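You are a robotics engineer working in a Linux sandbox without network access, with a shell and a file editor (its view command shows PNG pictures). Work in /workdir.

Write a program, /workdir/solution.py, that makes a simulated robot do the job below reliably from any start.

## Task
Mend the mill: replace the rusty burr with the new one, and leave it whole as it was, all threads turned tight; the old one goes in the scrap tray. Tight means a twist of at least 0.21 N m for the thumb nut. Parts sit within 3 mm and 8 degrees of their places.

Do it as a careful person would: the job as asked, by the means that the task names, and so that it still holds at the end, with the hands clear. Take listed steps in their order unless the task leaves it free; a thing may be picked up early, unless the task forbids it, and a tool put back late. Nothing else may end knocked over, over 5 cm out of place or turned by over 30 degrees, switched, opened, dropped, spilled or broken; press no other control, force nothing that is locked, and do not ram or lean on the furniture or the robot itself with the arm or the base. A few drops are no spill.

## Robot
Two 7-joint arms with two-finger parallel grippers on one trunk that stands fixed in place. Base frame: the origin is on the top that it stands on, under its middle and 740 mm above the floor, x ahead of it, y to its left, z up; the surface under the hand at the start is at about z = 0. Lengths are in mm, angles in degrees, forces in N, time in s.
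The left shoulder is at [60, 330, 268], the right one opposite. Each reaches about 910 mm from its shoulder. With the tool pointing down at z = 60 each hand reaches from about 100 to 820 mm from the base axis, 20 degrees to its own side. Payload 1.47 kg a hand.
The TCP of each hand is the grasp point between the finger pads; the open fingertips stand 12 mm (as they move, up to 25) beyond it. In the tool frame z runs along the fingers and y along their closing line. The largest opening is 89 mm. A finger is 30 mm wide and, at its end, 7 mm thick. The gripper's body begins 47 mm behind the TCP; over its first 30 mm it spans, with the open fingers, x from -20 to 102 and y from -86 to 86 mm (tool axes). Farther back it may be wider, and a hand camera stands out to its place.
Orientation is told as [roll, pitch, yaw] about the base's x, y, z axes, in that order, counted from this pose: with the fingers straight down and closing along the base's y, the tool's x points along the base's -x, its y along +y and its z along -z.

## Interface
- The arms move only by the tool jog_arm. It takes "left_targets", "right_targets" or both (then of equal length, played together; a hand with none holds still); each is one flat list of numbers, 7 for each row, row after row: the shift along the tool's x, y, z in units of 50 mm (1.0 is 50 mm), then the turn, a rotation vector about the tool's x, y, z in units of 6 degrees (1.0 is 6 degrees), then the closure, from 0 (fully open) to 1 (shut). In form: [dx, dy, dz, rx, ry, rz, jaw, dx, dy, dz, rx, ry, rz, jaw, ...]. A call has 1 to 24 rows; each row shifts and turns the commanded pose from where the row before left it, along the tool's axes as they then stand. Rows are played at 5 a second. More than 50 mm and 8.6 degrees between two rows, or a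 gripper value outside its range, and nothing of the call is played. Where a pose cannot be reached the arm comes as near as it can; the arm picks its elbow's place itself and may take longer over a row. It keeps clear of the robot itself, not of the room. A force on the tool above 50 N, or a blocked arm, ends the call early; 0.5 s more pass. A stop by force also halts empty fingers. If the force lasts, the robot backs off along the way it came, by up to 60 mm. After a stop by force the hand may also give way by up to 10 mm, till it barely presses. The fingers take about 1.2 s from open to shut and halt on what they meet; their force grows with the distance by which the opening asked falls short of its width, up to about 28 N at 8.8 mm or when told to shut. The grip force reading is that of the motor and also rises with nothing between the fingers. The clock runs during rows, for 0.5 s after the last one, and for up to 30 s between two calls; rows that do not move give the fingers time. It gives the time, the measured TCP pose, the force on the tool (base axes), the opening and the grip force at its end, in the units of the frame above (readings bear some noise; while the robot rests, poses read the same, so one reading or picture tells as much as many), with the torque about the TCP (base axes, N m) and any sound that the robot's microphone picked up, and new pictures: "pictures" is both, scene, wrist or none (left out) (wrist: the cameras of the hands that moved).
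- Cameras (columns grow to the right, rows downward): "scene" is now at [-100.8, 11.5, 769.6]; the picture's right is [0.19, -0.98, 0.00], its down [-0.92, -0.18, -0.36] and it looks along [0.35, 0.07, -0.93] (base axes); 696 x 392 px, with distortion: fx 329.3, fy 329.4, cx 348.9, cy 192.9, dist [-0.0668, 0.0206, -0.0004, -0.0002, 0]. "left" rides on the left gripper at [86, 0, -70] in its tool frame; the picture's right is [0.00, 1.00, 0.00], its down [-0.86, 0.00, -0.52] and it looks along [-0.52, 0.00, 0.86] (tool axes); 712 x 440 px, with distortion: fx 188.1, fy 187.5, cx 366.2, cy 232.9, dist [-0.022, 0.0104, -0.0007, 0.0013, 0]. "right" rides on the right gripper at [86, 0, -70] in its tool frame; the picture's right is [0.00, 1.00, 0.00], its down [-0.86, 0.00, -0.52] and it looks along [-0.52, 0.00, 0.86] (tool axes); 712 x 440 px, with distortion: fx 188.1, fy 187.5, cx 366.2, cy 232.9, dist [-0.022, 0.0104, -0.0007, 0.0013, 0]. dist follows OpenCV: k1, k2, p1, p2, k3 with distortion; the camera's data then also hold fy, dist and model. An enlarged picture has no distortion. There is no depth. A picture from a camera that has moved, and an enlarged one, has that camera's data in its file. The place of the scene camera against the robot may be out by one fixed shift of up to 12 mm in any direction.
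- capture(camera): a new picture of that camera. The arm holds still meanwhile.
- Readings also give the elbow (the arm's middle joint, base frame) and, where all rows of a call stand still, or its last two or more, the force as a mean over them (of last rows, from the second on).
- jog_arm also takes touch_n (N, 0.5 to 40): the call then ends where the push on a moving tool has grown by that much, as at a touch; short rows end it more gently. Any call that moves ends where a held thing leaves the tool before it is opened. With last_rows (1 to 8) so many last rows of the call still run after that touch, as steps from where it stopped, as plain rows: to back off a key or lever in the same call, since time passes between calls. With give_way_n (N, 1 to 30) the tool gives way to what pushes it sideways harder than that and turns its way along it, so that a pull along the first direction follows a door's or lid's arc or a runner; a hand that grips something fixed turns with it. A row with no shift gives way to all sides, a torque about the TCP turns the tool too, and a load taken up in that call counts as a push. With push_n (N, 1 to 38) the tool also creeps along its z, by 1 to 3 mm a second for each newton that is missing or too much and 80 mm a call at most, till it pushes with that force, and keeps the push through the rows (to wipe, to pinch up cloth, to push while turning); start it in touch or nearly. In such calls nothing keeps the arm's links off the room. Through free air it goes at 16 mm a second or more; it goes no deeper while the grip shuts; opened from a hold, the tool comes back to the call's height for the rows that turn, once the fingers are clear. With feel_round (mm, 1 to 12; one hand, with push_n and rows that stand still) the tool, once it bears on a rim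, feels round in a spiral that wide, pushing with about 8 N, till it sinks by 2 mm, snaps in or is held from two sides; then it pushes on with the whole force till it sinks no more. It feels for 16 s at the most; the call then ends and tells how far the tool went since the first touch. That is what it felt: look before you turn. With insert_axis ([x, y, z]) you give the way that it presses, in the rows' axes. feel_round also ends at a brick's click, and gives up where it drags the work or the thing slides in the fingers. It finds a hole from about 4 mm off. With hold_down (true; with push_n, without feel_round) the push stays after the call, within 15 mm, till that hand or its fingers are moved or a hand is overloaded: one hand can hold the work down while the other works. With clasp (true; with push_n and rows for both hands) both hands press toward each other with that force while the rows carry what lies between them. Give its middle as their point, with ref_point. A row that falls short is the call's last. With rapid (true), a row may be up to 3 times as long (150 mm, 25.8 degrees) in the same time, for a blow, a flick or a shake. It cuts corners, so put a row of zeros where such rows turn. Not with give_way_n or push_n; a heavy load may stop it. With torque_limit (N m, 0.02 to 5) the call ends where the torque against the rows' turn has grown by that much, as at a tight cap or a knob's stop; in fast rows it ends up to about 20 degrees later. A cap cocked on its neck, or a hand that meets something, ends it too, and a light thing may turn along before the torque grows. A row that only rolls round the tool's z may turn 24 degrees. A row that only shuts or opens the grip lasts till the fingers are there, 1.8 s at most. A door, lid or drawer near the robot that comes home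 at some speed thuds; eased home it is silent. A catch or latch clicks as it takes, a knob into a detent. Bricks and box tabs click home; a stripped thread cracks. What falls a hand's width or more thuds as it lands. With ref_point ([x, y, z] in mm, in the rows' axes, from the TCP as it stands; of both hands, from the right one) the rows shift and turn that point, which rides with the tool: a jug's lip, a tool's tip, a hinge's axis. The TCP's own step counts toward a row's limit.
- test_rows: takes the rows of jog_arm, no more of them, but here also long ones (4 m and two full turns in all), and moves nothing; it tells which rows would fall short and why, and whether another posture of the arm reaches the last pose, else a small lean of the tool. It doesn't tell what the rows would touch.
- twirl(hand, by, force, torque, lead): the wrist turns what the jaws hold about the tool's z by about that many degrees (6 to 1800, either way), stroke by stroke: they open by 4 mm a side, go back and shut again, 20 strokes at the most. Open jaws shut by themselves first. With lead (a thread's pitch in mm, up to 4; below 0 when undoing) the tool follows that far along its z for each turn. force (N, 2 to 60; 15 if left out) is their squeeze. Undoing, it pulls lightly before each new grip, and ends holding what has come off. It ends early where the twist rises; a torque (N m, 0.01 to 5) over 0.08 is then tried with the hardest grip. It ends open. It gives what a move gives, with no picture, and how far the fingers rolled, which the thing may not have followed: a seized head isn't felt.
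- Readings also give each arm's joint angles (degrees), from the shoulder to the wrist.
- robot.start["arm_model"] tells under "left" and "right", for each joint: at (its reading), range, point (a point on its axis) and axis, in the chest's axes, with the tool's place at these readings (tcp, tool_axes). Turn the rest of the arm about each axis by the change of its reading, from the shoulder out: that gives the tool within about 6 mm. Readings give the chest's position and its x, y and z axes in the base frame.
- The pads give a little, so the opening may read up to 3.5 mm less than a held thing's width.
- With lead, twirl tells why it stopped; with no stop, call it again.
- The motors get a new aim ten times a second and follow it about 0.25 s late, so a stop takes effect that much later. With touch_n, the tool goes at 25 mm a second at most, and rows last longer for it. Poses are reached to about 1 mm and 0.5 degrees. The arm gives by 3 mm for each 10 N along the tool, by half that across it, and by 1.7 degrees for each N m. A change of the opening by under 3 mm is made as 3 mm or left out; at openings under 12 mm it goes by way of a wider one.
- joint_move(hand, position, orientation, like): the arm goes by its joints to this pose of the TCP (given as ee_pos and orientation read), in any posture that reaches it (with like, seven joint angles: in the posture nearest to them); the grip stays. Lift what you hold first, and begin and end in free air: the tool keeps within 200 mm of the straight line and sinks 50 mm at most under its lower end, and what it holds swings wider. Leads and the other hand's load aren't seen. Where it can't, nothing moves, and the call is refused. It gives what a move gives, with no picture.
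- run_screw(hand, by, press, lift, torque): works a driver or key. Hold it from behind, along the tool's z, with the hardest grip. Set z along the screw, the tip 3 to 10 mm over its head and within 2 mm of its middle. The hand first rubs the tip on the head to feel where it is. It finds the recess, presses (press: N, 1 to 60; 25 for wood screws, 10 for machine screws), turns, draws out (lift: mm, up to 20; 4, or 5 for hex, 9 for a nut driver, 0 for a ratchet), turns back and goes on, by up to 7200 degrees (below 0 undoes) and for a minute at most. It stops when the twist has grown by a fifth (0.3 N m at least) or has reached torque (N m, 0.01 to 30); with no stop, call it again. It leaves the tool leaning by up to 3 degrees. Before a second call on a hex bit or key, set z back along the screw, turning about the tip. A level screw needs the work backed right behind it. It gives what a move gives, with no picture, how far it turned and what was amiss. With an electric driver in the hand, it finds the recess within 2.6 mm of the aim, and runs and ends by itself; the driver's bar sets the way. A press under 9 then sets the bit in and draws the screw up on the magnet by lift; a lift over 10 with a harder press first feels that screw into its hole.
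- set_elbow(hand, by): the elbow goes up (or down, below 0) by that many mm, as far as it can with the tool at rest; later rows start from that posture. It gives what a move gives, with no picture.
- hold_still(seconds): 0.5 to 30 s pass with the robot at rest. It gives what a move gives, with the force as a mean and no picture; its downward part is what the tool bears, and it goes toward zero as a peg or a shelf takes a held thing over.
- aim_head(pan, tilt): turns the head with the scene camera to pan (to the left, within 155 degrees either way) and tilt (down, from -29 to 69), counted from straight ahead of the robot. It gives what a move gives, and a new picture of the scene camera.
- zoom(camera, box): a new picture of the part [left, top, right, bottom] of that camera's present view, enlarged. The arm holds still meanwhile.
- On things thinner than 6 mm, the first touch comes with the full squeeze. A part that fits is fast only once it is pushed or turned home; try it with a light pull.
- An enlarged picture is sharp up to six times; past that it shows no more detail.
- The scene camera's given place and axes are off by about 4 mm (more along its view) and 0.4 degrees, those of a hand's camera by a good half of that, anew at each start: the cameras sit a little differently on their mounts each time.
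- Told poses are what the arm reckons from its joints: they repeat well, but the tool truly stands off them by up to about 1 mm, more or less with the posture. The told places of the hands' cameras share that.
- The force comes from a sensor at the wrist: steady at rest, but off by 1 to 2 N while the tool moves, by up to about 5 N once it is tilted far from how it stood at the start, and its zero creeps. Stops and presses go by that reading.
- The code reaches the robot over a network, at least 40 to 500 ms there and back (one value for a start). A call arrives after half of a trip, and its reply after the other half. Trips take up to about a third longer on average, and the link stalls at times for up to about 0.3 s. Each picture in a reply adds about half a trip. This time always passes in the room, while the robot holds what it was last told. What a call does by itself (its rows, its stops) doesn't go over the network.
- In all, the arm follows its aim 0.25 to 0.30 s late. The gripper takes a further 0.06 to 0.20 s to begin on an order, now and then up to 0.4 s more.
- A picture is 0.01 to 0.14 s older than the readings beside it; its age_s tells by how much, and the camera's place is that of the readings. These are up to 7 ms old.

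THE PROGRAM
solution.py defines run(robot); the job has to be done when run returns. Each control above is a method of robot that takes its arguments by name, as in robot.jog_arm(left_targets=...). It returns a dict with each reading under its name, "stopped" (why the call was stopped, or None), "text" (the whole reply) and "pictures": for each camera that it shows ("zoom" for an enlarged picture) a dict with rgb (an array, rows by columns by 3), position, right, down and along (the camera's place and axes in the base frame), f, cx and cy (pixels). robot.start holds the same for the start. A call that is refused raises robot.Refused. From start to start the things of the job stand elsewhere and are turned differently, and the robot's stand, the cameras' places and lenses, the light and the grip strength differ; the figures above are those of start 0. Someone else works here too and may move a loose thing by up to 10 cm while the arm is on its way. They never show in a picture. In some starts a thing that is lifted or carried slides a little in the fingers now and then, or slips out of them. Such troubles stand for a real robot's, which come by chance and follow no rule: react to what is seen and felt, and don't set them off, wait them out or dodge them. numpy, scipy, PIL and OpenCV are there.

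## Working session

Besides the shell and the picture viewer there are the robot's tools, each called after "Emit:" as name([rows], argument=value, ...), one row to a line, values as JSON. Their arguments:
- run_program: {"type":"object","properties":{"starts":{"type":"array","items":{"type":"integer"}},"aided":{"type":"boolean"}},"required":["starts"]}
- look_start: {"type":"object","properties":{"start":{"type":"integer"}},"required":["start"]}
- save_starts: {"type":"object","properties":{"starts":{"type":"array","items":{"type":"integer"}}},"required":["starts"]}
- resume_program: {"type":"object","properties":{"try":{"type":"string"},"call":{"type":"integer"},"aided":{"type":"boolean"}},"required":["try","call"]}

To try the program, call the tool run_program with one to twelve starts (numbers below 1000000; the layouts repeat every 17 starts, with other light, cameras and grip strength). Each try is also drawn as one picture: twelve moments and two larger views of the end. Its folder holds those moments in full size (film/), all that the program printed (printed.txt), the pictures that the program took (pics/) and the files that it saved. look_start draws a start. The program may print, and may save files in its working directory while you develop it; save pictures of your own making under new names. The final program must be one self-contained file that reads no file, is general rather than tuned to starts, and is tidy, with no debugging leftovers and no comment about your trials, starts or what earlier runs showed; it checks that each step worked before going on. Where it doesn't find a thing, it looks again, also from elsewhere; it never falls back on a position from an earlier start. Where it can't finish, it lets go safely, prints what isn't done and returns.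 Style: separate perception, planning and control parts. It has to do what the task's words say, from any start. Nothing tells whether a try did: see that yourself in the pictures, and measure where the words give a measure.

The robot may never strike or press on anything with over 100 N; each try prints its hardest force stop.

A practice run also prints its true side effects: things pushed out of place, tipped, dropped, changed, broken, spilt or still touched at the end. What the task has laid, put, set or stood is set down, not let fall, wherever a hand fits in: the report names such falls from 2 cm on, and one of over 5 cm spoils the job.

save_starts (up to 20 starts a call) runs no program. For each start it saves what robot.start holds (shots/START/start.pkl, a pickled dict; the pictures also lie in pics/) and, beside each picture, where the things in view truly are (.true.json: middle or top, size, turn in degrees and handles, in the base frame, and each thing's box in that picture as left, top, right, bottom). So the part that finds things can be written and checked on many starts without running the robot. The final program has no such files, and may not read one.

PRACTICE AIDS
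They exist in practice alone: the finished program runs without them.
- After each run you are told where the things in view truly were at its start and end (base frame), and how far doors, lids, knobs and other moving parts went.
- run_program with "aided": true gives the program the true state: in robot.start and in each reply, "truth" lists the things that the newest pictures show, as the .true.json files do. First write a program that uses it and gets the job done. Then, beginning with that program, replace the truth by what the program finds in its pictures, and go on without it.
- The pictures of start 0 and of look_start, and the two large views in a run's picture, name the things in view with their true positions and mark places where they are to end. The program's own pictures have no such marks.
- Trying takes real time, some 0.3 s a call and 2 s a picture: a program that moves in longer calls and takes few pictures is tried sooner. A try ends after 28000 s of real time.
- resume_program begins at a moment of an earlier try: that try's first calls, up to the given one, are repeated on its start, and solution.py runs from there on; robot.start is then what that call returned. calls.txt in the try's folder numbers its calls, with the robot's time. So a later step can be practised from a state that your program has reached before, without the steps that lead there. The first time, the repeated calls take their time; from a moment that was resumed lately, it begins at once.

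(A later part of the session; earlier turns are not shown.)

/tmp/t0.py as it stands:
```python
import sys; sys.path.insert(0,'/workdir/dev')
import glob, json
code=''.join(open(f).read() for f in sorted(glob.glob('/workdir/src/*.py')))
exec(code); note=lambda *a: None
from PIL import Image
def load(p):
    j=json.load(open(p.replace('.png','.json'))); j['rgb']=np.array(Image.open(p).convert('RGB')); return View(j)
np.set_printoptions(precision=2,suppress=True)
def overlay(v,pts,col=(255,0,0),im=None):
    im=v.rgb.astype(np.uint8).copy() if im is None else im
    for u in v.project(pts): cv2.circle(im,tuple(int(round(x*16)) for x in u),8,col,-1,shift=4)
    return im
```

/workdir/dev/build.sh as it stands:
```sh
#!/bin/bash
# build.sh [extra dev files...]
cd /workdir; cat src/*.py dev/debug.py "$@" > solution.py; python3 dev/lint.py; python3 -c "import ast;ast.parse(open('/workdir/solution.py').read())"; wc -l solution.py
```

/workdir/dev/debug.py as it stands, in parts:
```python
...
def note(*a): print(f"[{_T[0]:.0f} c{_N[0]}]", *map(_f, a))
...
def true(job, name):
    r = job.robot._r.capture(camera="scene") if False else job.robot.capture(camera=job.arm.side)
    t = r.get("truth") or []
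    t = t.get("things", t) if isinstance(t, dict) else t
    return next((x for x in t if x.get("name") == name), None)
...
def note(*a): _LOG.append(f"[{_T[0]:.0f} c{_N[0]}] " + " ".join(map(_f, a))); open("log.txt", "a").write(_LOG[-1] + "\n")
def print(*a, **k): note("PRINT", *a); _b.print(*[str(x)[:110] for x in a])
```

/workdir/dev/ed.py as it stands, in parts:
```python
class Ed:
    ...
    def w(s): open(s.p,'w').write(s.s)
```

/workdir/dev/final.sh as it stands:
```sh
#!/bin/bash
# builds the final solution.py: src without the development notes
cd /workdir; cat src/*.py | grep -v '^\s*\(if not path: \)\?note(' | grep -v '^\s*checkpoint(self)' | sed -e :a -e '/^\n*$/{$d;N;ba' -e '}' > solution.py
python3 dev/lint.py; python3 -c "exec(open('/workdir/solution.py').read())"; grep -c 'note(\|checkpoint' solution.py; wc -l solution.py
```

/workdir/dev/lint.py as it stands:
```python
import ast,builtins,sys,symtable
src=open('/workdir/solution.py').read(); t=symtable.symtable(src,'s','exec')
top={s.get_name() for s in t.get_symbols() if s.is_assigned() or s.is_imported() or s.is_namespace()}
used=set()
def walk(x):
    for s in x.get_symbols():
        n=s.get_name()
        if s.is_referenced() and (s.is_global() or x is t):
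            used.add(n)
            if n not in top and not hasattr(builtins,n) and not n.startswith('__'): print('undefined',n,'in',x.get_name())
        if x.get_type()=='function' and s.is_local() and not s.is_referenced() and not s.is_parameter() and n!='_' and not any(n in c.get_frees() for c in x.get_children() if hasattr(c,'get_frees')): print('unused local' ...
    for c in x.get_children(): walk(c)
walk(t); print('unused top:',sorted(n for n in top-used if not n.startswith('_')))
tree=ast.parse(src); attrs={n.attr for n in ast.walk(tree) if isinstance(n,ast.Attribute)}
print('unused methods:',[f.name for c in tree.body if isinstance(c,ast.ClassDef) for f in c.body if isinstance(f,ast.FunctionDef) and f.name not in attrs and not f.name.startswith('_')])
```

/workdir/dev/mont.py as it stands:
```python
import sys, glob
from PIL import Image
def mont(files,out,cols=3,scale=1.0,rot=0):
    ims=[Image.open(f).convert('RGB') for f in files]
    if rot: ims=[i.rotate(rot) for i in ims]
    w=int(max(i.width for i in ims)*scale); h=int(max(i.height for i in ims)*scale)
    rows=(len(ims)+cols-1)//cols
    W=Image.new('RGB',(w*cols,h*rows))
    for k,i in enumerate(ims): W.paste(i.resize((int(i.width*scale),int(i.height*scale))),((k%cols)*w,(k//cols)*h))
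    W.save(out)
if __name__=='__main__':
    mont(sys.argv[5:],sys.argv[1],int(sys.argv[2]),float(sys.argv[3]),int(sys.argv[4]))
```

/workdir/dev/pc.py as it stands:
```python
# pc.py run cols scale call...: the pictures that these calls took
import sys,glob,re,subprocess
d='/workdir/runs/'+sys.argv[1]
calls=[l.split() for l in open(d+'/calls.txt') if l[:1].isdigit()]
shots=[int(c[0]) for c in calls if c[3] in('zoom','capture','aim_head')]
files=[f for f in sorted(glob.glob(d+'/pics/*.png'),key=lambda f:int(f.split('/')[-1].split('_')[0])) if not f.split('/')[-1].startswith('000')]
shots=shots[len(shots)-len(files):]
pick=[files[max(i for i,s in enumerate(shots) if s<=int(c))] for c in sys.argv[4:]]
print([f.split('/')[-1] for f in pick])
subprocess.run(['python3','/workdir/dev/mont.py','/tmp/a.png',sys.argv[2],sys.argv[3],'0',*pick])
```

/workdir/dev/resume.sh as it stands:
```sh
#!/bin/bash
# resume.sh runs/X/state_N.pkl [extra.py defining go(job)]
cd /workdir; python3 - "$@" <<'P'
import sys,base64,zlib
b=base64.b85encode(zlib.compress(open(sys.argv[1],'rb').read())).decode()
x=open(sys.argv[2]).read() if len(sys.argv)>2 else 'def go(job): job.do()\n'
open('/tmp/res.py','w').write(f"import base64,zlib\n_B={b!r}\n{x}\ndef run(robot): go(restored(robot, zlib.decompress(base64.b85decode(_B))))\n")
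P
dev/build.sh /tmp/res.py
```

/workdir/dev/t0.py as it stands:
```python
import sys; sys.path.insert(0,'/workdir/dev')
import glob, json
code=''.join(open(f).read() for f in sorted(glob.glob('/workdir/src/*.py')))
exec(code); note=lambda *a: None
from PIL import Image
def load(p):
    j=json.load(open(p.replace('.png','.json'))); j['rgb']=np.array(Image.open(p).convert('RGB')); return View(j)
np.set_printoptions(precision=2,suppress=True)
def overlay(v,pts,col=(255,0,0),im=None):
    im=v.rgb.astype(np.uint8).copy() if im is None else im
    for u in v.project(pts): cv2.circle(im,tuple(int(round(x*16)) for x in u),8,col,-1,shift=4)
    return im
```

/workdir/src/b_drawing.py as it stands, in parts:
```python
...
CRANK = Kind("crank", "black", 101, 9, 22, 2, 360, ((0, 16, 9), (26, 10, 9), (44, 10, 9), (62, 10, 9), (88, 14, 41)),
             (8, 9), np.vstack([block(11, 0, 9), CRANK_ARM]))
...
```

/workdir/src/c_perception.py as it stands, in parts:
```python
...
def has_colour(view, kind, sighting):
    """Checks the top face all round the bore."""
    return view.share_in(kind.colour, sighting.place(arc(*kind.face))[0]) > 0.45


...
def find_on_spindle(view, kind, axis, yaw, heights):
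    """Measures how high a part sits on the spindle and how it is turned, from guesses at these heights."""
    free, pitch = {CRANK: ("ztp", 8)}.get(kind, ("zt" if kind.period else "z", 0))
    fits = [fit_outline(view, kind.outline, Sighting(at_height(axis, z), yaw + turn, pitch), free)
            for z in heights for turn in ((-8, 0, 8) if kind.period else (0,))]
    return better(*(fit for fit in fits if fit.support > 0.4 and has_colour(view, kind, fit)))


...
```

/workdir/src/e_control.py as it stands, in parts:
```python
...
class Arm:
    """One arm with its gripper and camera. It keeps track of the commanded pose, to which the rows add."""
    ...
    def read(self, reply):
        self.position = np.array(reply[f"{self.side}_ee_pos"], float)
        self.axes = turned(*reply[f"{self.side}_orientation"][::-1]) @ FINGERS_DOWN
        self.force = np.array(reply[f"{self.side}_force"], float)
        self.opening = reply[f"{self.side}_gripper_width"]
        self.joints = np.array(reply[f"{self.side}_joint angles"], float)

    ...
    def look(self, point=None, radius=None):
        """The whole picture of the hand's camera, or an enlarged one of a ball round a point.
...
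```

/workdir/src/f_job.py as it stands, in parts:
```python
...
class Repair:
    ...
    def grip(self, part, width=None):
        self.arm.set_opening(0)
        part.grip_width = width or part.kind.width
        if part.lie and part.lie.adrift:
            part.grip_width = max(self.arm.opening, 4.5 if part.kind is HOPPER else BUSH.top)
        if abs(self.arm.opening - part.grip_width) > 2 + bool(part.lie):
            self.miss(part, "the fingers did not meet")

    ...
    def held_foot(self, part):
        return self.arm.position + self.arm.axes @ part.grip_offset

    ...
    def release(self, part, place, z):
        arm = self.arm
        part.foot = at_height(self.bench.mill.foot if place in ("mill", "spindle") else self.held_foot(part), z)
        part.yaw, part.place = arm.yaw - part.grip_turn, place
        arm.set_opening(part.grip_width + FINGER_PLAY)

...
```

```bash
cd /workdir; awk '/left the tool/{f=1} f{print} f&&/== next/{exit}' runs/070_start188/log.txt | cut -c1-140 | grep -v "way " | head -50; grep -B3 -m1 "left the tool" runs/070_start188/log.txt | cut -c1-120; grep "tray (\|set down rusty" runs/070_start185/log.txt
```

```text
[261 c157]   STOP stopped in row 6 (left hand): the held thing left the tool; the commanded pose is now the measured one
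[261 c157] PRINT Setback: stopped in row 6 (left hand): the held thing left the tool; the commanded pose is now the measured one
[263 c158] lost crank [150.01  62.52 127.  ]
[273 c166] on spindle crank (104.55 -149.09 31.32 0.53)
[282 c172] lift crank [-0.1  -0.08 27.05] 0.00
[285 c174] sticks [150.2  62.6 131.9] [-0.2  0.1  0.5]
[289 c177] sticks [150.2  62.6 132.1] [-0.8 -0.1  0.5]
[293 c180] sticks [150.3  62.6 131.8] [-1.1 -0.3  0.2]
[297 c183] sticks [150.4  62.7 131.5] [-0.9  0.   0.1]
[301 c186] PRINT Setback: the crank sticks on the spindle
[312 c195] lift crank [ 0.24  0.02 26.95] 0.00
[315 c197] sticks [149.9  62.6 132.1] [-1.2  0.5  1. ]
[319 c200] sticks [150.2  62.8 132.2] [-0.6  0.2  0.7]
[323 c203] sticks [150.   62.4 132.5] [-0.7  0.7  2.2]
[327 c206] sticks [150.2  62.4 132.1] [-0.8 -0.2  0.6]
[331 c209] PRINT Setback: the crank sticks on the spindle
[342 c218] lift crank [ 0.03  0.13 26.95] 0.00
[345 c220] sticks [149.9  62.5 132.4] [-1.   0.2  0.1]
[349 c223] sticks [150.   62.7 132.7] [-1.   0.8  1.3]
[353 c226] sticks [149.8  62.5 133.3] [-1.2  1.   2.9]
[356 c229] sticks [149.9  62.7 132.7] [-0.9  0.   0.2]
[360 c232] PRINT Setback: the crank sticks on the spindle
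[372 c241] lift crank [-0.06  0.29 26.65] 0.00
[374 c243] sticks [149.9  62.8 132.5] [-0.6  0.8  0.1]
[378 c246] sticks [149.9  62.9 132.6] [-0.8  0.3  0.3]
[382 c249] sticks [150.5  62.1 134.6] [-0.8  1.5  4.4]
[386 c252] sticks [150.3  62.5 134.6] [0.  0.  1.1]
[390 c255] PRINT Setback: the crank sticks on the spindle
[401 c264] lift crank [-0.08  0.02 26.85] 0.00
[404 c266] sticks [149.9  62.4 135. ] [-0.3  0.3  0.1]
[417 c272] set down crank [ 120.07 -139.97   26.85  187.27] True 0.55
[419 c273] == next: lay the notched collar aside
[241 c145] == next: lay the crank aside
[250 c150] way crank False 14 38.14 [ 56. -37.  15. 156.  10.  60. 107.]
[257 c154] lift crank [ 0.    0.06 27.2 ] 0.00
[261 c157]   STOP stopped in row 6 (left hand): the held thing left the tool; the commanded pose is now the measured one
[372 c198] tray ([145.83 -20.04   0.  ] 0.70)
[377 c200] set down rusty burr [169.52 -30.09  58.6  180.  ] True 0.10
[818 c435] tray ([140.15 -18.48   0.  ] 0.94)
```

```bash
cd /workdir; python3 dev/pc.py 070_start188 1 1 166; cat dev/h_lost.py
```

```text
['198_zoom.png']
# resume hook: KIND lies lost near PLACE; N steps are done from there
def go(job):
    for arm in job.arms:
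        arm.rest(0.5); arm.upright = arm.joints[3] < 30; arm.jaw = float(np.clip(1 - arm.opening / 88.8, 0, 1))
    job.arm = next((a for a in job.arms if not a.upright), job.worker)
    part = job.bench.parts[KIND]
    part.place, part.foot, part.fell = "lost", np.array(PLACE, float), True
    job.recover()
    job.steps = job.steps[:N]
    job.do()
```

View /tmp/a.png

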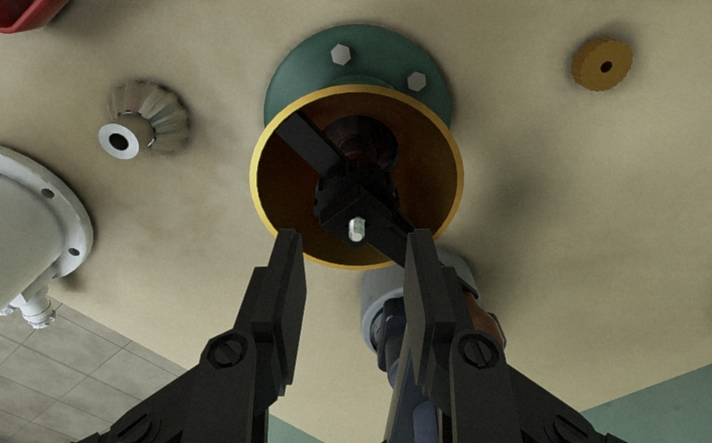

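```bash
cd /workdir; cat > /tmp/go.py <<'E'
KIND, PLACE, N = CRANK, (150, 62.5, 127), 1
_play = Arm.play
def show(job, tag):
    t = true(job, "mill crank"); note("TRUE", tag, t and {k: v for k, v in t.items() if k not in ("box", "name", "size")})
_do = Repair.draw_off
def draw_off(job, part):
    r = job.robot.hold_still(seconds=0.5); note("torque", r["left_torque"], r["left_force"], job.arm.yaw, job.arm.opening)
    show(job, "gripped")
    try: _do(job, part)
    finally: show(job, "after")
Repair.draw_off = draw_off
ATTEMPTS = 3
E
sed 's/    job.recover()/    job.recover(); show(job, "start")/' dev/h_lost.py >> /tmp/go.py; dev/resume.sh runs/070_start188/state_145.pkl /tmp/go.py | tail -1
```

```text
2121 solution.py
```

Emit:
resume_program(try="070_start188", call=157, aided=true)

```text
start 188: the program ran to its end; ended at 309 s after 31 calls; force stops 0; side effects: none; picture: runs/071_start188/film.png
truly, at the start (base frame, mm): new burr middle [146.0, 200.0, 20.0], turned -38.0 degrees; brass bush middle [150.0, 62.0, 74.0], turned -135.0 degrees; brass hopper middle [150.0, 62.0, 68.0], turned -135.0 degrees; notched collar middle [150.0, 62.0, 96.0], turned -135.0 degrees; mill crank middle [118.0, 30.0, 121.0], turned -135.0 degrees; thumb nut middle [150.0, 62.0, 118.0], turned -135.0 degrees; rusty burr middle [150.0, 62.0, 46.0], turned -135.0 degrees; scrap tray top [272.0, 233.0, 4.0], turned 127.0 degrees; leaflet middle [487.0, 76.0, 133.0], turned -116.0 degrees; scrap tray middle [272.0, 233.0, 13.0], turned 127.0 degrees
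truly, at the end (base frame, mm): new burr middle [146.0, 200.0, 20.0], turned -38.0 degrees; brass bush middle [150.0, 62.0, 74.0], turned -135.0 degrees; brass hopper middle [150.0, 62.0, 68.0], turned -135.0 degrees; notched collar middle [150.0, 62.0, 96.0], turned -135.0 degrees; mill crank middle [106.0, -170.0, 21.0], turned -140.0 degrees; thumb nut middle [201.0, -80.0, 8.0], turned -117.0 degrees; rusty burr middle [150.0, 62.0, 46.0], turned -135.0 degrees; scrap tray top [272.0, 233.0, 4.0], turned 127.0 degrees
The mill is mended.
```

```bash
cd /workdir; grep -v "way " runs/$(ls runs | tail -1)/log.txt | cut -c1-250 | head -24
```

```text
[270 c152] TRUE start {'centre': [117.0, 28.0, 118.0], 'yaw': -135.0, 'tilt': 15, 'foot_top_z': [84.0, 152.0]}
[277 c157] on spindle crank (108.45 226.26 12.68 0.50)
[288 c163] lift crank [ 0.17 -0.14 26.85] 0.00
[291 c165] torque (-0.08 -0.08 -0.01) (-0.60 0.00 0.60) -133.74 22.10
[291 c166] TRUE gripped {'centre': [117.0, 28.0, 118.0], 'yaw': -134.0, 'tilt': 15, 'foot_top_z': [84.0, 153.0]}
[293 c168] TRUE after {'centre': [117.0, 28.0, 137.0], 'yaw': -134.0, 'tilt': 15, 'foot_top_z': [103.0, 171.0]}
[302 c171] set down crank [ 139.96 -140.22   26.85  219.66] True -1.65
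[304 c172] == next: end
[304 c172] == next: end
[309 c176] == next: end
[309 c176] PRINT The mill is mended.
```

```bash
cd /workdir; cat > /tmp/e.py <<'E'
from ed import Ed
Ed('c_perception.py').r("if fit.support > 0.4 and has_colour(view, kind, fit)))","if fit.support > 0.4 and abs(fit.pitch) < 22 and has_colour(view, kind, fit)))").w()
Ed('f_job.py').r('''        self.release(part, "spindle", self.held_foot(part)[2])
''','''        self.release(part, "lost", self.held_foot(part)[2])
''').r('''self.bench.mill.foot if place in ("mill", "spindle") else''','''self.bench.mill.foot if place == "mill" else''').r("failing that, left for a new grip.","failing that, left for a new look.").w()
E
cd dev; PYTHONPATH=. python3 /tmp/e.py; cd ..; cat > /tmp/t.py <<'E'
exec(open('/workdir/dev/t0.py').read())
import pickle
v=load('/workdir/runs/070_start188/pics/198_zoom.png')
import re
L=open('/workdir/runs/070_start188/log.txt').read(); sh=sum(np.array(list(map(float,m.split()))) for m in re.findall(r"\] mill \w+ \[.*?\] \[(.*?)\]",L))
r=v.axes[0]; z=np.array([0,0,-1.]); A=np.array([np.cross(r,z),r,z]).T
v.eye=v.eye+A@sh
print(sh, find_on_spindle(v,CRANK,np.array([150,62.3,0]),-135,np.arange(101,123,3)))
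E
python3 /tmp/t.py; dev/build.sh | tail -1
```

```text
[ 2.02  1.62 -4.14] Sighting(foot=array([150.  ,  62.3 , 103.37]), yaw=np.float64(-135.93187469508896), pitch=np.float64(14.570243576288577), support=0.5654761904761905, lie=None)
2095 solution.py
```

Emit:
run_program(starts=[193,194,195,196,197,198,199,200,201,202,203,204], aided=true)

```text
start 193: the program ran to its end; ended at 726 s after 430 calls; force stops 0; side effects: none; picture: runs/072_start193/film.png
truly, at the start (base frame, mm): new burr middle [163.0, -8.0, 20.0], turned -109.0 degrees; brass hopper middle [262.0, -200.0, 68.0], turned -90.0 degrees; notched collar middle [262.0, -200.0, 96.0], turned -90.0 degrees; mill crank middle [262.0, -245.0, 121.0], turned -90.0 degrees; thumb nut middle [262.0, -200.0, 118.0], turned -90.0 degrees; rusty burr middle [262.0, -200.0, 46.0], turned -90.0 degrees; scrap tray top [238.0, 202.0, 4.0], turned -80.0 degrees; leaflet middle [523.0, 43.0, 133.0], turned -71.0 degrees; scrap tray middle [238.0, 202.0, 13.0], turned -80.0 degrees
truly, at the end (base frame, mm): new burr middle [262.0, -200.0, 46.0], turned -82.0 degrees; brass hopper middle [262.0, -200.0, 68.0], turned -90.0 degrees; notched collar middle [262.0, -200.0, 96.0], turned -91.0 degrees; mill crank middle [261.0, -245.0, 121.0], turned -92.0 degrees; thumb nut middle [262.0, -200.0, 118.0], turned 112.0 degrees; rusty burr middle [237.0, 201.0, 24.0], turned -58.0 degrees; scrap tray top [238.0, 202.0, 4.0], turned -80.0 degrees; scrap tray middle [238.0, 202.0, 13.0], turned -80.0 degrees; leaflet middle [523.0, 43.0, 133.0], turned -71.0 degrees
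The mill is mended.

start 194: the program ran to its end; ended at 738 s after 468 calls; force stops 0; side effects: none; picture: runs/072_start194/film.png
truly, at the start (base frame, mm): new burr middle [222.0, -23.0, 20.0], turned -86.0 degrees; brass bush middle [262.0, -200.0, 74.0], turned -90.0 degrees; brass hopper middle [262.0, -200.0, 68.0], turned -90.0 degrees; notched collar middle [262.0, -200.0, 96.0], turned -90.0 degrees; mill crank middle [262.0, -245.0, 121.0], turned -90.0 degrees; thumb nut middle [262.0, -200.0, 118.0], turned -90.0 degrees; rusty burr middle [262.0, -200.0, 46.0], turned -90.0 degrees; scrap tray top [159.0, 150.0, 4.0], turned -92.0 degrees; leaflet middle [561.0, -136.0, 133.0], turned -108.0 degrees
truly, at the end (base frame, mm): new burr middle [262.0, -200.0, 46.0], turned -116.0 degrees; brass hopper middle [262.0, -200.0, 68.0], turned -90.0 degrees; notched collar middle [262.0, -200.0, 96.0], turned -91.0 degrees; mill crank middle [261.0, -245.0, 121.0], turned -92.0 degrees; thumb nut middle [262.0, -200.0, 118.0], turned 110.0 degrees; rusty burr middle [162.0, 153.0, 24.0], turned -23.0 degrees; scrap tray top [159.0, 150.0, 4.0], turned -92.0 degrees; scrap tray middle [159.0, 150.0, 13.0], turned -92.0 degrees
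Setback: the fingers touched something over the hopper
Setback: stopped in row 4 (right hand): the held thing left the tool; the commanded pose is now the measured one
The mill is mended.

start 195: the program ran to its end; ended at 778 s after 488 calls; force stops 0; side effects: none; picture: runs/072_start195/film.png
truly, at the start (base frame, mm): new burr middle [266.0, 41.0, 20.0], turned -126.0 degrees; brass bush middle [150.0, 62.0, 74.0], turned -135.0 degrees; brass hopper middle [150.0, 62.0, 68.0], turned -135.0 degrees; notched collar middle [150.0, 62.0, 96.0], turned -135.0 degrees; mill crank middle [118.0, 30.0, 121.0], turned -135.0 degrees; thumb nut middle [150.0, 62.0, 118.0], turned -135.0 degrees; rusty burr middle [150.0, 62.0, 46.0], turned -135.0 degrees; scrap tray top [227.0, 261.0, 4.0], turned 108.0 degrees; leaflet middle [451.0, -32.0, 133.0], turned -124.0 degrees; scrap tray middle [227.0, 261.0, 13.0], turned 108.0 degrees
truly, at the end (base frame, mm): new burr middle [150.0, 62.0, 46.0], turned 69.0 degrees; brass hopper middle [151.0, 62.0, 68.0], turned -135.0 degrees; notched collar middle [150.0, 62.0, 96.0], turned -137.0 degrees; mill crank middle [118.0, 31.0, 121.0], turned -136.0 degrees; thumb nut middle [150.0, 62.0, 118.0], turned -82.0 degrees; rusty burr middle [228.0, 261.0, 24.0], turned -91.0 degrees; scrap tray top [227.0, 261.0, 4.0], turned 108.0 degrees; scrap tray middle [227.0, 261.0, 13.0], turned 108.0 degrees; leaflet middle [451.0, -32.0, 133.0], turned -124.0 degrees
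The mill is mended.

start 196: the program ran to its end; ended at 767 s after 457 calls; force stops 0; side effects: none; picture: runs/072_start196/film.png
truly, at the start (base frame, mm): new burr middle [249.0, 35.0, 20.0], turned 65.0 degrees; brass bush middle [212.0, -300.0, 74.0], turned -90.0 degrees; brass hopper middle [212.0, -300.0, 68.0], turned -90.0 degrees; notched collar middle [212.0, -300.0, 96.0], turned -90.0 degrees; mill crank middle [212.0, -345.0, 121.0], turned -90.0 degrees; thumb nut middle [212.0, -300.0, 118.0], turned -90.0 degrees; rusty burr middle [212.0, -300.0, 46.0], turned -90.0 degrees; scrap tray top [135.0, -113.0, 4.0], turned 147.0 degrees; leaflet middle [493.0, -260.0, 133.0], turned -100.0 degrees
truly, at the end (base frame, mm): new burr middle [212.0, -300.0, 46.0], turned 5.0 degrees; brass bush middle [212.0, -300.0, 74.0], turned -91.0 degrees; brass hopper middle [212.0, -300.0, 68.0], turned -91.0 degrees; notched collar middle [212.0, -300.0, 96.0], turned -92.0 degrees; mill crank middle [211.0, -345.0, 121.0], turned -92.0 degrees; thumb nut middle [212.0, -300.0, 118.0], turned 105.0 degrees; rusty burr middle [142.0, -117.0, 24.0], turned -90.0 degrees; scrap tray top [135.0, -113.0, 4.0], turned 147.0 degrees; scrap tray middle [135.0, -113.0, 13.0], turned 147.0 degrees
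The mill is mended.

start 197: the program ran to its end; ended at 710 s after 430 calls; force stops 0; side effects: none; picture: runs/072_start197/film.png
truly, at the start (base frame, mm): new burr middle [278.0, -192.0, 20.0], turned -179.0 degrees; brass bush middle [262.0, -350.0, 74.0], turned -90.0 degrees; brass hopper middle [262.0, -350.0, 68.0], turned -90.0 degrees; notched collar middle [262.0, -350.0, 96.0], turned -90.0 degrees; mill crank middle [262.0, -395.0, 121.0], turned -90.0 degrees; thumb nut middle [262.0, -350.0, 118.0], turned -90.0 degrees; rusty burr middle [262.0, -350.0, 46.0], turned -90.0 degrees; scrap tray top [160.0, 25.0, 4.0], turned -179.0 degrees; leaflet middle [529.0, -116.0, 133.0], turned -102.0 degrees; scrap tray middle [160.0, 25.0, 13.0], turned -179.0 degrees
truly, at the end (base frame, mm): new burr middle [262.0, -350.0, 46.0], turned 67.0 degrees; brass hopper middle [261.0, -350.0, 68.0], turned -90.0 degrees; notched collar middle [262.0, -350.0, 96.0], turned -92.0 degrees; mill crank middle [260.0, -395.0, 121.0], turned -92.0 degrees; thumb nut middle [262.0, -350.0, 118.0], turned 112.0 degrees; rusty burr middle [160.0, 28.0, 24.0], turned -30.0 degrees; scrap tray top [160.0, 25.0, 4.0], turned -179.0 degrees; scrap tray middle [160.0, 25.0, 13.0], turned -179.0 degrees
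The mill is mended.

start 198: the program ran to its end; ended at 858 s after 478 calls; force stops 0; side effects: none; picture: runs/072_start198/film.png
truly, at the start (base frame, mm): new burr middle [269.0, 389.0, 20.0], turned 144.0 degrees; brass bush middle [150.0, 62.0, 74.0], turned -135.0 degrees; brass hopper middle [150.0, 62.0, 68.0], turned -135.0 degrees; notched collar middle [150.0, 62.0, 96.0], turned -135.0 degrees; mill crank middle [118.0, 30.0, 121.0], turned -135.0 degrees; thumb nut middle [150.0, 62.0, 118.0], turned -135.0 degrees; rusty burr middle [150.0, 62.0, 46.0], turned -135.0 degrees; scrap tray top [250.0, 183.0, 4.0], turned -55.0 degrees; leaflet middle [500.0, 63.0, 133.0], turned -125.0 degrees; scrap tray middle [250.0, 183.0, 13.0], turned -55.0 degrees
truly, at the end (base frame, mm): new burr middle [150.0, 62.0, 46.0], turned -172.0 degrees; brass bush middle [150.0, 62.0, 74.0], turned -136.0 degrees; brass hopper middle [150.0, 62.0, 68.0], turned -134.0 degrees; notched collar middle [150.0, 62.0, 96.0], turned -136.0 degrees; mill crank middle [118.0, 31.0, 121.0], turned -137.0 degrees; thumb nut middle [150.0, 62.0, 118.0], turned -83.0 degrees; rusty burr middle [243.0, 187.0, 24.0], turned -91.0 degrees; scrap tray top [250.0, 183.0, 4.0], turned -55.0 degrees; scrap tray middle [250.0, 183.0, 13.0], turned -55.0 degrees; leaflet middle [500.0, 63.0, 133.0], turned -125.0 degrees
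The mill is mended.

start 199: the program ran to its end; ended at 720 s after 423 calls; force stops 0; side effects: none; picture: runs/072_start199/film.png
truly, at the start (base frame, mm): new burr middle [200.0, -107.0, 20.0], turned 157.0 degrees; brass hopper middle [262.0, -250.0, 68.0], turned -90.0 degrees; notched collar middle [262.0, -250.0, 96.0], turned -90.0 degrees; mill crank middle [262.0, -295.0, 121.0], turned -90.0 degrees; thumb nut middle [262.0, -250.0, 118.0], turned -90.0 degrees; rusty burr middle [262.0, -250.0, 46.0], turned -90.0 degrees; scrap tray top [209.0, 107.0, 4.0], turned -62.0 degrees; scrap tray middle [209.0, 107.0, 13.0], turned -62.0 degrees; leaflet middle [597.0, -163.0, 133.0], turned -91.0 degrees
truly, at the end (base frame, mm): new burr middle [263.0, -250.0, 46.0], turned 128.0 degrees; brass hopper middle [263.0, -250.0, 68.0], turned -90.0 degrees; notched collar middle [262.0, -250.0, 96.0], turned -93.0 degrees; mill crank middle [261.0, -295.0, 121.0], turned -92.0 degrees; thumb nut middle [262.0, -250.0, 118.0], turned 109.0 degrees; rusty burr middle [211.0, 114.0, 24.0], turned -58.0 degrees; scrap tray top [209.0, 107.0, 4.0], turned -62.0 degrees; scrap tray middle [209.0, 107.0, 13.0], turned -62.0 degrees
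The mill is mended.

start 200: the program ran to its end; ended at 881 s after 579 calls; force stops 0; side effects: none; picture: runs/072_start200/film.png
truly, at the start (base frame, mm): new burr middle [229.0, 327.0, 20.0], turned -177.0 degrees; brass bush middle [150.0, 62.0, 74.0], turned -135.0 degrees; brass hopper middle [150.0, 62.0, 68.0], turned -135.0 degrees; notched collar middle [150.0, 62.0, 96.0], turned -135.0 degrees; mill crank middle [118.0, 30.0, 121.0], turned -135.0 degrees; thumb nut middle [150.0, 62.0, 118.0], turned -135.0 degrees; rusty burr middle [150.0, 62.0, 46.0], turned -135.0 degrees; scrap tray top [306.0, 227.0, 4.0], turned -117.0 degrees; leaflet middle [521.0, 35.0, 133.0], turned -126.0 degrees; scrap tray middle [306.0, 227.0, 13.0], turned -117.0 degrees
truly, at the end (base frame, mm): new burr middle [150.0, 62.0, 46.0], turned -82.0 degrees; brass bush middle [150.0, 62.0, 74.0], turned -137.0 degrees; brass hopper middle [150.0, 62.0, 68.0], turned -134.0 degrees; notched collar middle [150.0, 62.0, 96.0], turned 12.0 degrees; mill crank middle [117.0, 31.0, 121.0], turned -137.0 degrees; thumb nut middle [150.0, 62.0, 118.0], turned -84.0 degrees; rusty burr middle [305.0, 229.0, 24.0], turned -91.0 degrees; scrap tray top [306.0, 227.0, 4.0], turned -117.0 degrees; scrap tray middle [306.0, 227.0, 13.0], turned -117.0 degrees; leaflet middle [521.0, 35.0, 133.0], turned -126.0 degrees
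Setback: stopped in row 3 (left hand): the held thing left the tool; the commanded pose is now the measured one
Setback: the fingers are not round the new burr
Setback: stopped in row 9 (left hand): the held thing left the tool; the commanded pose is now the measured one
Setback: the fingers touched something over the notched collar
The mill is mended.

start 201: the program ran to its end; ended at 880 s after 429 calls; force stops 0; side effects: none; picture: runs/072_start201/film.png
truly, at the start (base frame, mm): new burr middle [110.0, -7.0, 20.0], turned -101.0 degrees; brass bush middle [262.0, -250.0, 74.0], turned -90.0 degrees; brass hopper middle [262.0, -250.0, 68.0], turned -90.0 degrees; notched collar middle [262.0, -250.0, 96.0], turned -90.0 degrees; mill crank middle [262.0, -295.0, 121.0], turned -90.0 degrees; thumb nut middle [262.0, -250.0, 118.0], turned -90.0 degrees; rusty burr middle [262.0, -250.0, 46.0], turned -90.0 degrees; scrap tray top [189.0, 155.0, 4.0], turned -124.0 degrees; leaflet middle [493.0, 1.0, 133.0], turned -78.0 degrees
truly, at the end (base frame, mm): new burr middle [261.0, -250.0, 46.0], turned -101.0 degrees; brass hopper middle [262.0, -251.0, 68.0], turned -90.0 degrees; notched collar middle [262.0, -250.0, 96.0], turned -90.0 degrees; mill crank middle [262.0, -295.0, 121.0], turned -91.0 degrees; thumb nut middle [262.0, -250.0, 118.0], turned 110.0 degrees; rusty burr middle [191.0, 159.0, 24.0], turned -59.0 degrees; scrap tray top [189.0, 155.0, 4.0], turned -124.0 degrees; scrap tray middle [189.0, 155.0, 13.0], turned -124.0 degrees; leaflet middle [493.0, 1.0, 133.0], turned -78.0 degrees
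The mill is mended.

start 202: the program ran to its end; ended at 714 s after 453 calls; force stops 0; side effects: none; picture: runs/072_start202/film.png
truly, at the start (base frame, mm): new burr middle [167.0, 118.0, 20.0], turned 39.0 degrees; brass hopper middle [212.0, -200.0, 68.0], turned -90.0 degrees; notched collar middle [212.0, -200.0, 96.0], turned -90.0 degrees; mill crank middle [212.0, -245.0, 121.0], turned -90.0 degrees; thumb nut middle [212.0, -200.0, 118.0], turned -90.0 degrees; rusty burr middle [212.0, -200.0, 46.0], turned -90.0 degrees; scrap tray top [140.0, -18.0, 4.0], turned -22.0 degrees; leaflet middle [501.0, 39.0, 133.0], turned -76.0 degrees; scrap tray middle [140.0, -18.0, 13.0], turned -22.0 degrees
truly, at the end (base frame, mm): new burr middle [212.0, -200.0, 46.0], turned -22.0 degrees; brass hopper middle [212.0, -200.0, 68.0], turned -89.0 degrees; notched collar middle [212.0, -200.0, 96.0], turned -32.0 degrees; mill crank middle [211.0, -245.0, 121.0], turned -92.0 degrees; thumb nut middle [212.0, -200.0, 118.0], turned 99.0 degrees; rusty burr middle [167.0, -23.0, 24.0], turned -113.0 degrees; scrap tray top [140.0, -18.0, 4.0], turned -22.0 degrees; scrap tray middle [140.0, -18.0, 13.0], turned -22.0 degrees
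Setback: the fingers are not round the notched collar
The mill is mended.

start 203: the program ran to its end; ended at 794 s after 471 calls; force stops 0; side effects: none; picture: runs/072_start203/film.png
truly, at the start (base frame, mm): new burr middle [266.0, -172.0, 20.0], turned 16.0 degrees; brass bush middle [212.0, -300.0, 74.0], turned -90.0 degrees; brass hopper middle [212.0, -300.0, 68.0], turned -90.0 degrees; notched collar middle [212.0, -300.0, 96.0], turned -90.0 degrees; mill crank middle [212.0, -345.0, 121.0], turned -90.0 degrees; thumb nut middle [212.0, -300.0, 118.0], turned -90.0 degrees; rusty burr middle [212.0, -300.0, 46.0], turned -90.0 degrees; scrap tray top [188.0, 94.0, 4.0], turned -89.0 degrees; leaflet middle [492.0, -125.0, 133.0], turned -98.0 degrees; scrap tray middle [188.0, 94.0, 13.0], turned -89.0 degrees
truly, at the end (base frame, mm): new burr middle [212.0, -299.0, 46.0], turned -82.0 degrees; brass bush middle [211.0, -300.0, 74.0], turned -90.0 degrees; brass hopper middle [211.0, -300.0, 68.0], turned -90.0 degrees; notched collar middle [212.0, -300.0, 96.0], turned -93.0 degrees; mill crank middle [210.0, -345.0, 121.0], turned -92.0 degrees; thumb nut middle [212.0, -300.0, 118.0], turned 105.0 degrees; rusty burr middle [191.0, 93.0, 24.0], turned -27.0 degrees; scrap tray top [188.0, 94.0, 4.0], turned -89.0 degrees; scrap tray middle [188.0, 94.0, 13.0], turned -89.0 degrees
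The mill is mended.

start 204: the program ran to its end; ended at 713 s after 455 calls; force stops 0; side effects: none; picture: runs/072_start204/film.png
truly, at the start (base frame, mm): new burr middle [105.0, -14.0, 20.0], turned -28.0 degrees; brass hopper middle [212.0, -100.0, 68.0], turned -90.0 degrees; notched collar middle [212.0, -100.0, 96.0], turned -90.0 degrees; mill crank middle [212.0, -145.0, 121.0], turned -90.0 degrees; thumb nut middle [212.0, -100.0, 118.0], turned -90.0 degrees; rusty burr middle [212.0, -100.0, 46.0], turned -90.0 degrees; scrap tray top [247.0, 167.0, 4.0], turned 88.0 degrees; leaflet middle [512.0, -68.0, 133.0], turned -92.0 degrees; scrap tray middle [247.0, 167.0, 13.0], turned 88.0 degrees
truly, at the end (base frame, mm): new burr middle [212.0, -101.0, 46.0], turned -28.0 degrees; brass hopper middle [212.0, -101.0, 68.0], turned -90.0 degrees; notched collar middle [212.0, -101.0, 96.0], turned -90.0 degrees; mill crank middle [212.0, -145.0, 121.0], turned -90.0 degrees; thumb nut middle [212.0, -100.0, 118.0], turned 110.0 degrees; rusty burr middle [256.0, 166.0, 24.0], turned -60.0 degrees; scrap tray top [247.0, 167.0, 4.0], turned 88.0 degrees; scrap tray middle [247.0, 167.0, 13.0], turned 88.0 degrees; leaflet middle [512.0, -68.0, 133.0], turned -92.0 degrees
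Setback: stopped in row 13 (left hand): the held thing left the tool; the commanded pose is now the measured one
The mill is mended.
```

```bash
cd /workdir && cat dev/final.sh && bash dev/final.sh && wc -l solution.py && grep -n -i -E "note\(|checkpoint|truth|debug|start [0-9]|trial|TODO|open\(|pickle|imwrite" solution.py | head -20
```

```text
#!/bin/bash
# builds the final solution.py: src without the development notes
cd /workdir; cat src/*.py | grep -v '^\s*\(if not path: \)\?note(' | grep -v '^\s*checkpoint(self)' | sed -e :a -e '/^\n*$/{$d;N;ba' -e '}' > solution.py
python3 dev/lint.py; python3 -c "exec(open('/workdir/solution.py').read())"; grep -c 'note(\|checkpoint' solution.py; wc -l solution.py
unused local tests in likeness
unused local weight in edge_directions
unused local image in likely_places
unused local line in nearest_edges
unused local z in covered_places
unused local fringe in covered_places
unused local places in find_tilted_hopper
unused local shades in find_adrift
unused local free in find_on_spindle
unused local pitch in find_on_spindle
unused local ray in find_mill
unused local half in bridge_heading
unused local local in bridge_heading
unused local bottom in hand_discs
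unused local azimuth in perch
unused local radius in perch
unused local seat in seating_stances
unused local axes in tray_stances
unused local marks in route
unused local words in moves
unused local mill in turn_crank
unused local heading in turn_crank
unused top: ['BURR_SOLIDS', 'CRANK_SOLIDS', 'run', 'size']
unused methods: []
0
1992 solution.py
1992 solution.py
565:    return [fit for fit in found if fit.support > 0.55 and lies_in_the_open(view, fit)]
568:def lies_in_the_open(view, sighting):
```

```bash
cd /workdir && ls
```

```text
dev
pics
runs
shots
solution.py
src
src_v1
src_v2
src_v3
src_v4
src_v5
src_v5b
src_v6
src_v7
src_v7b
start0
```

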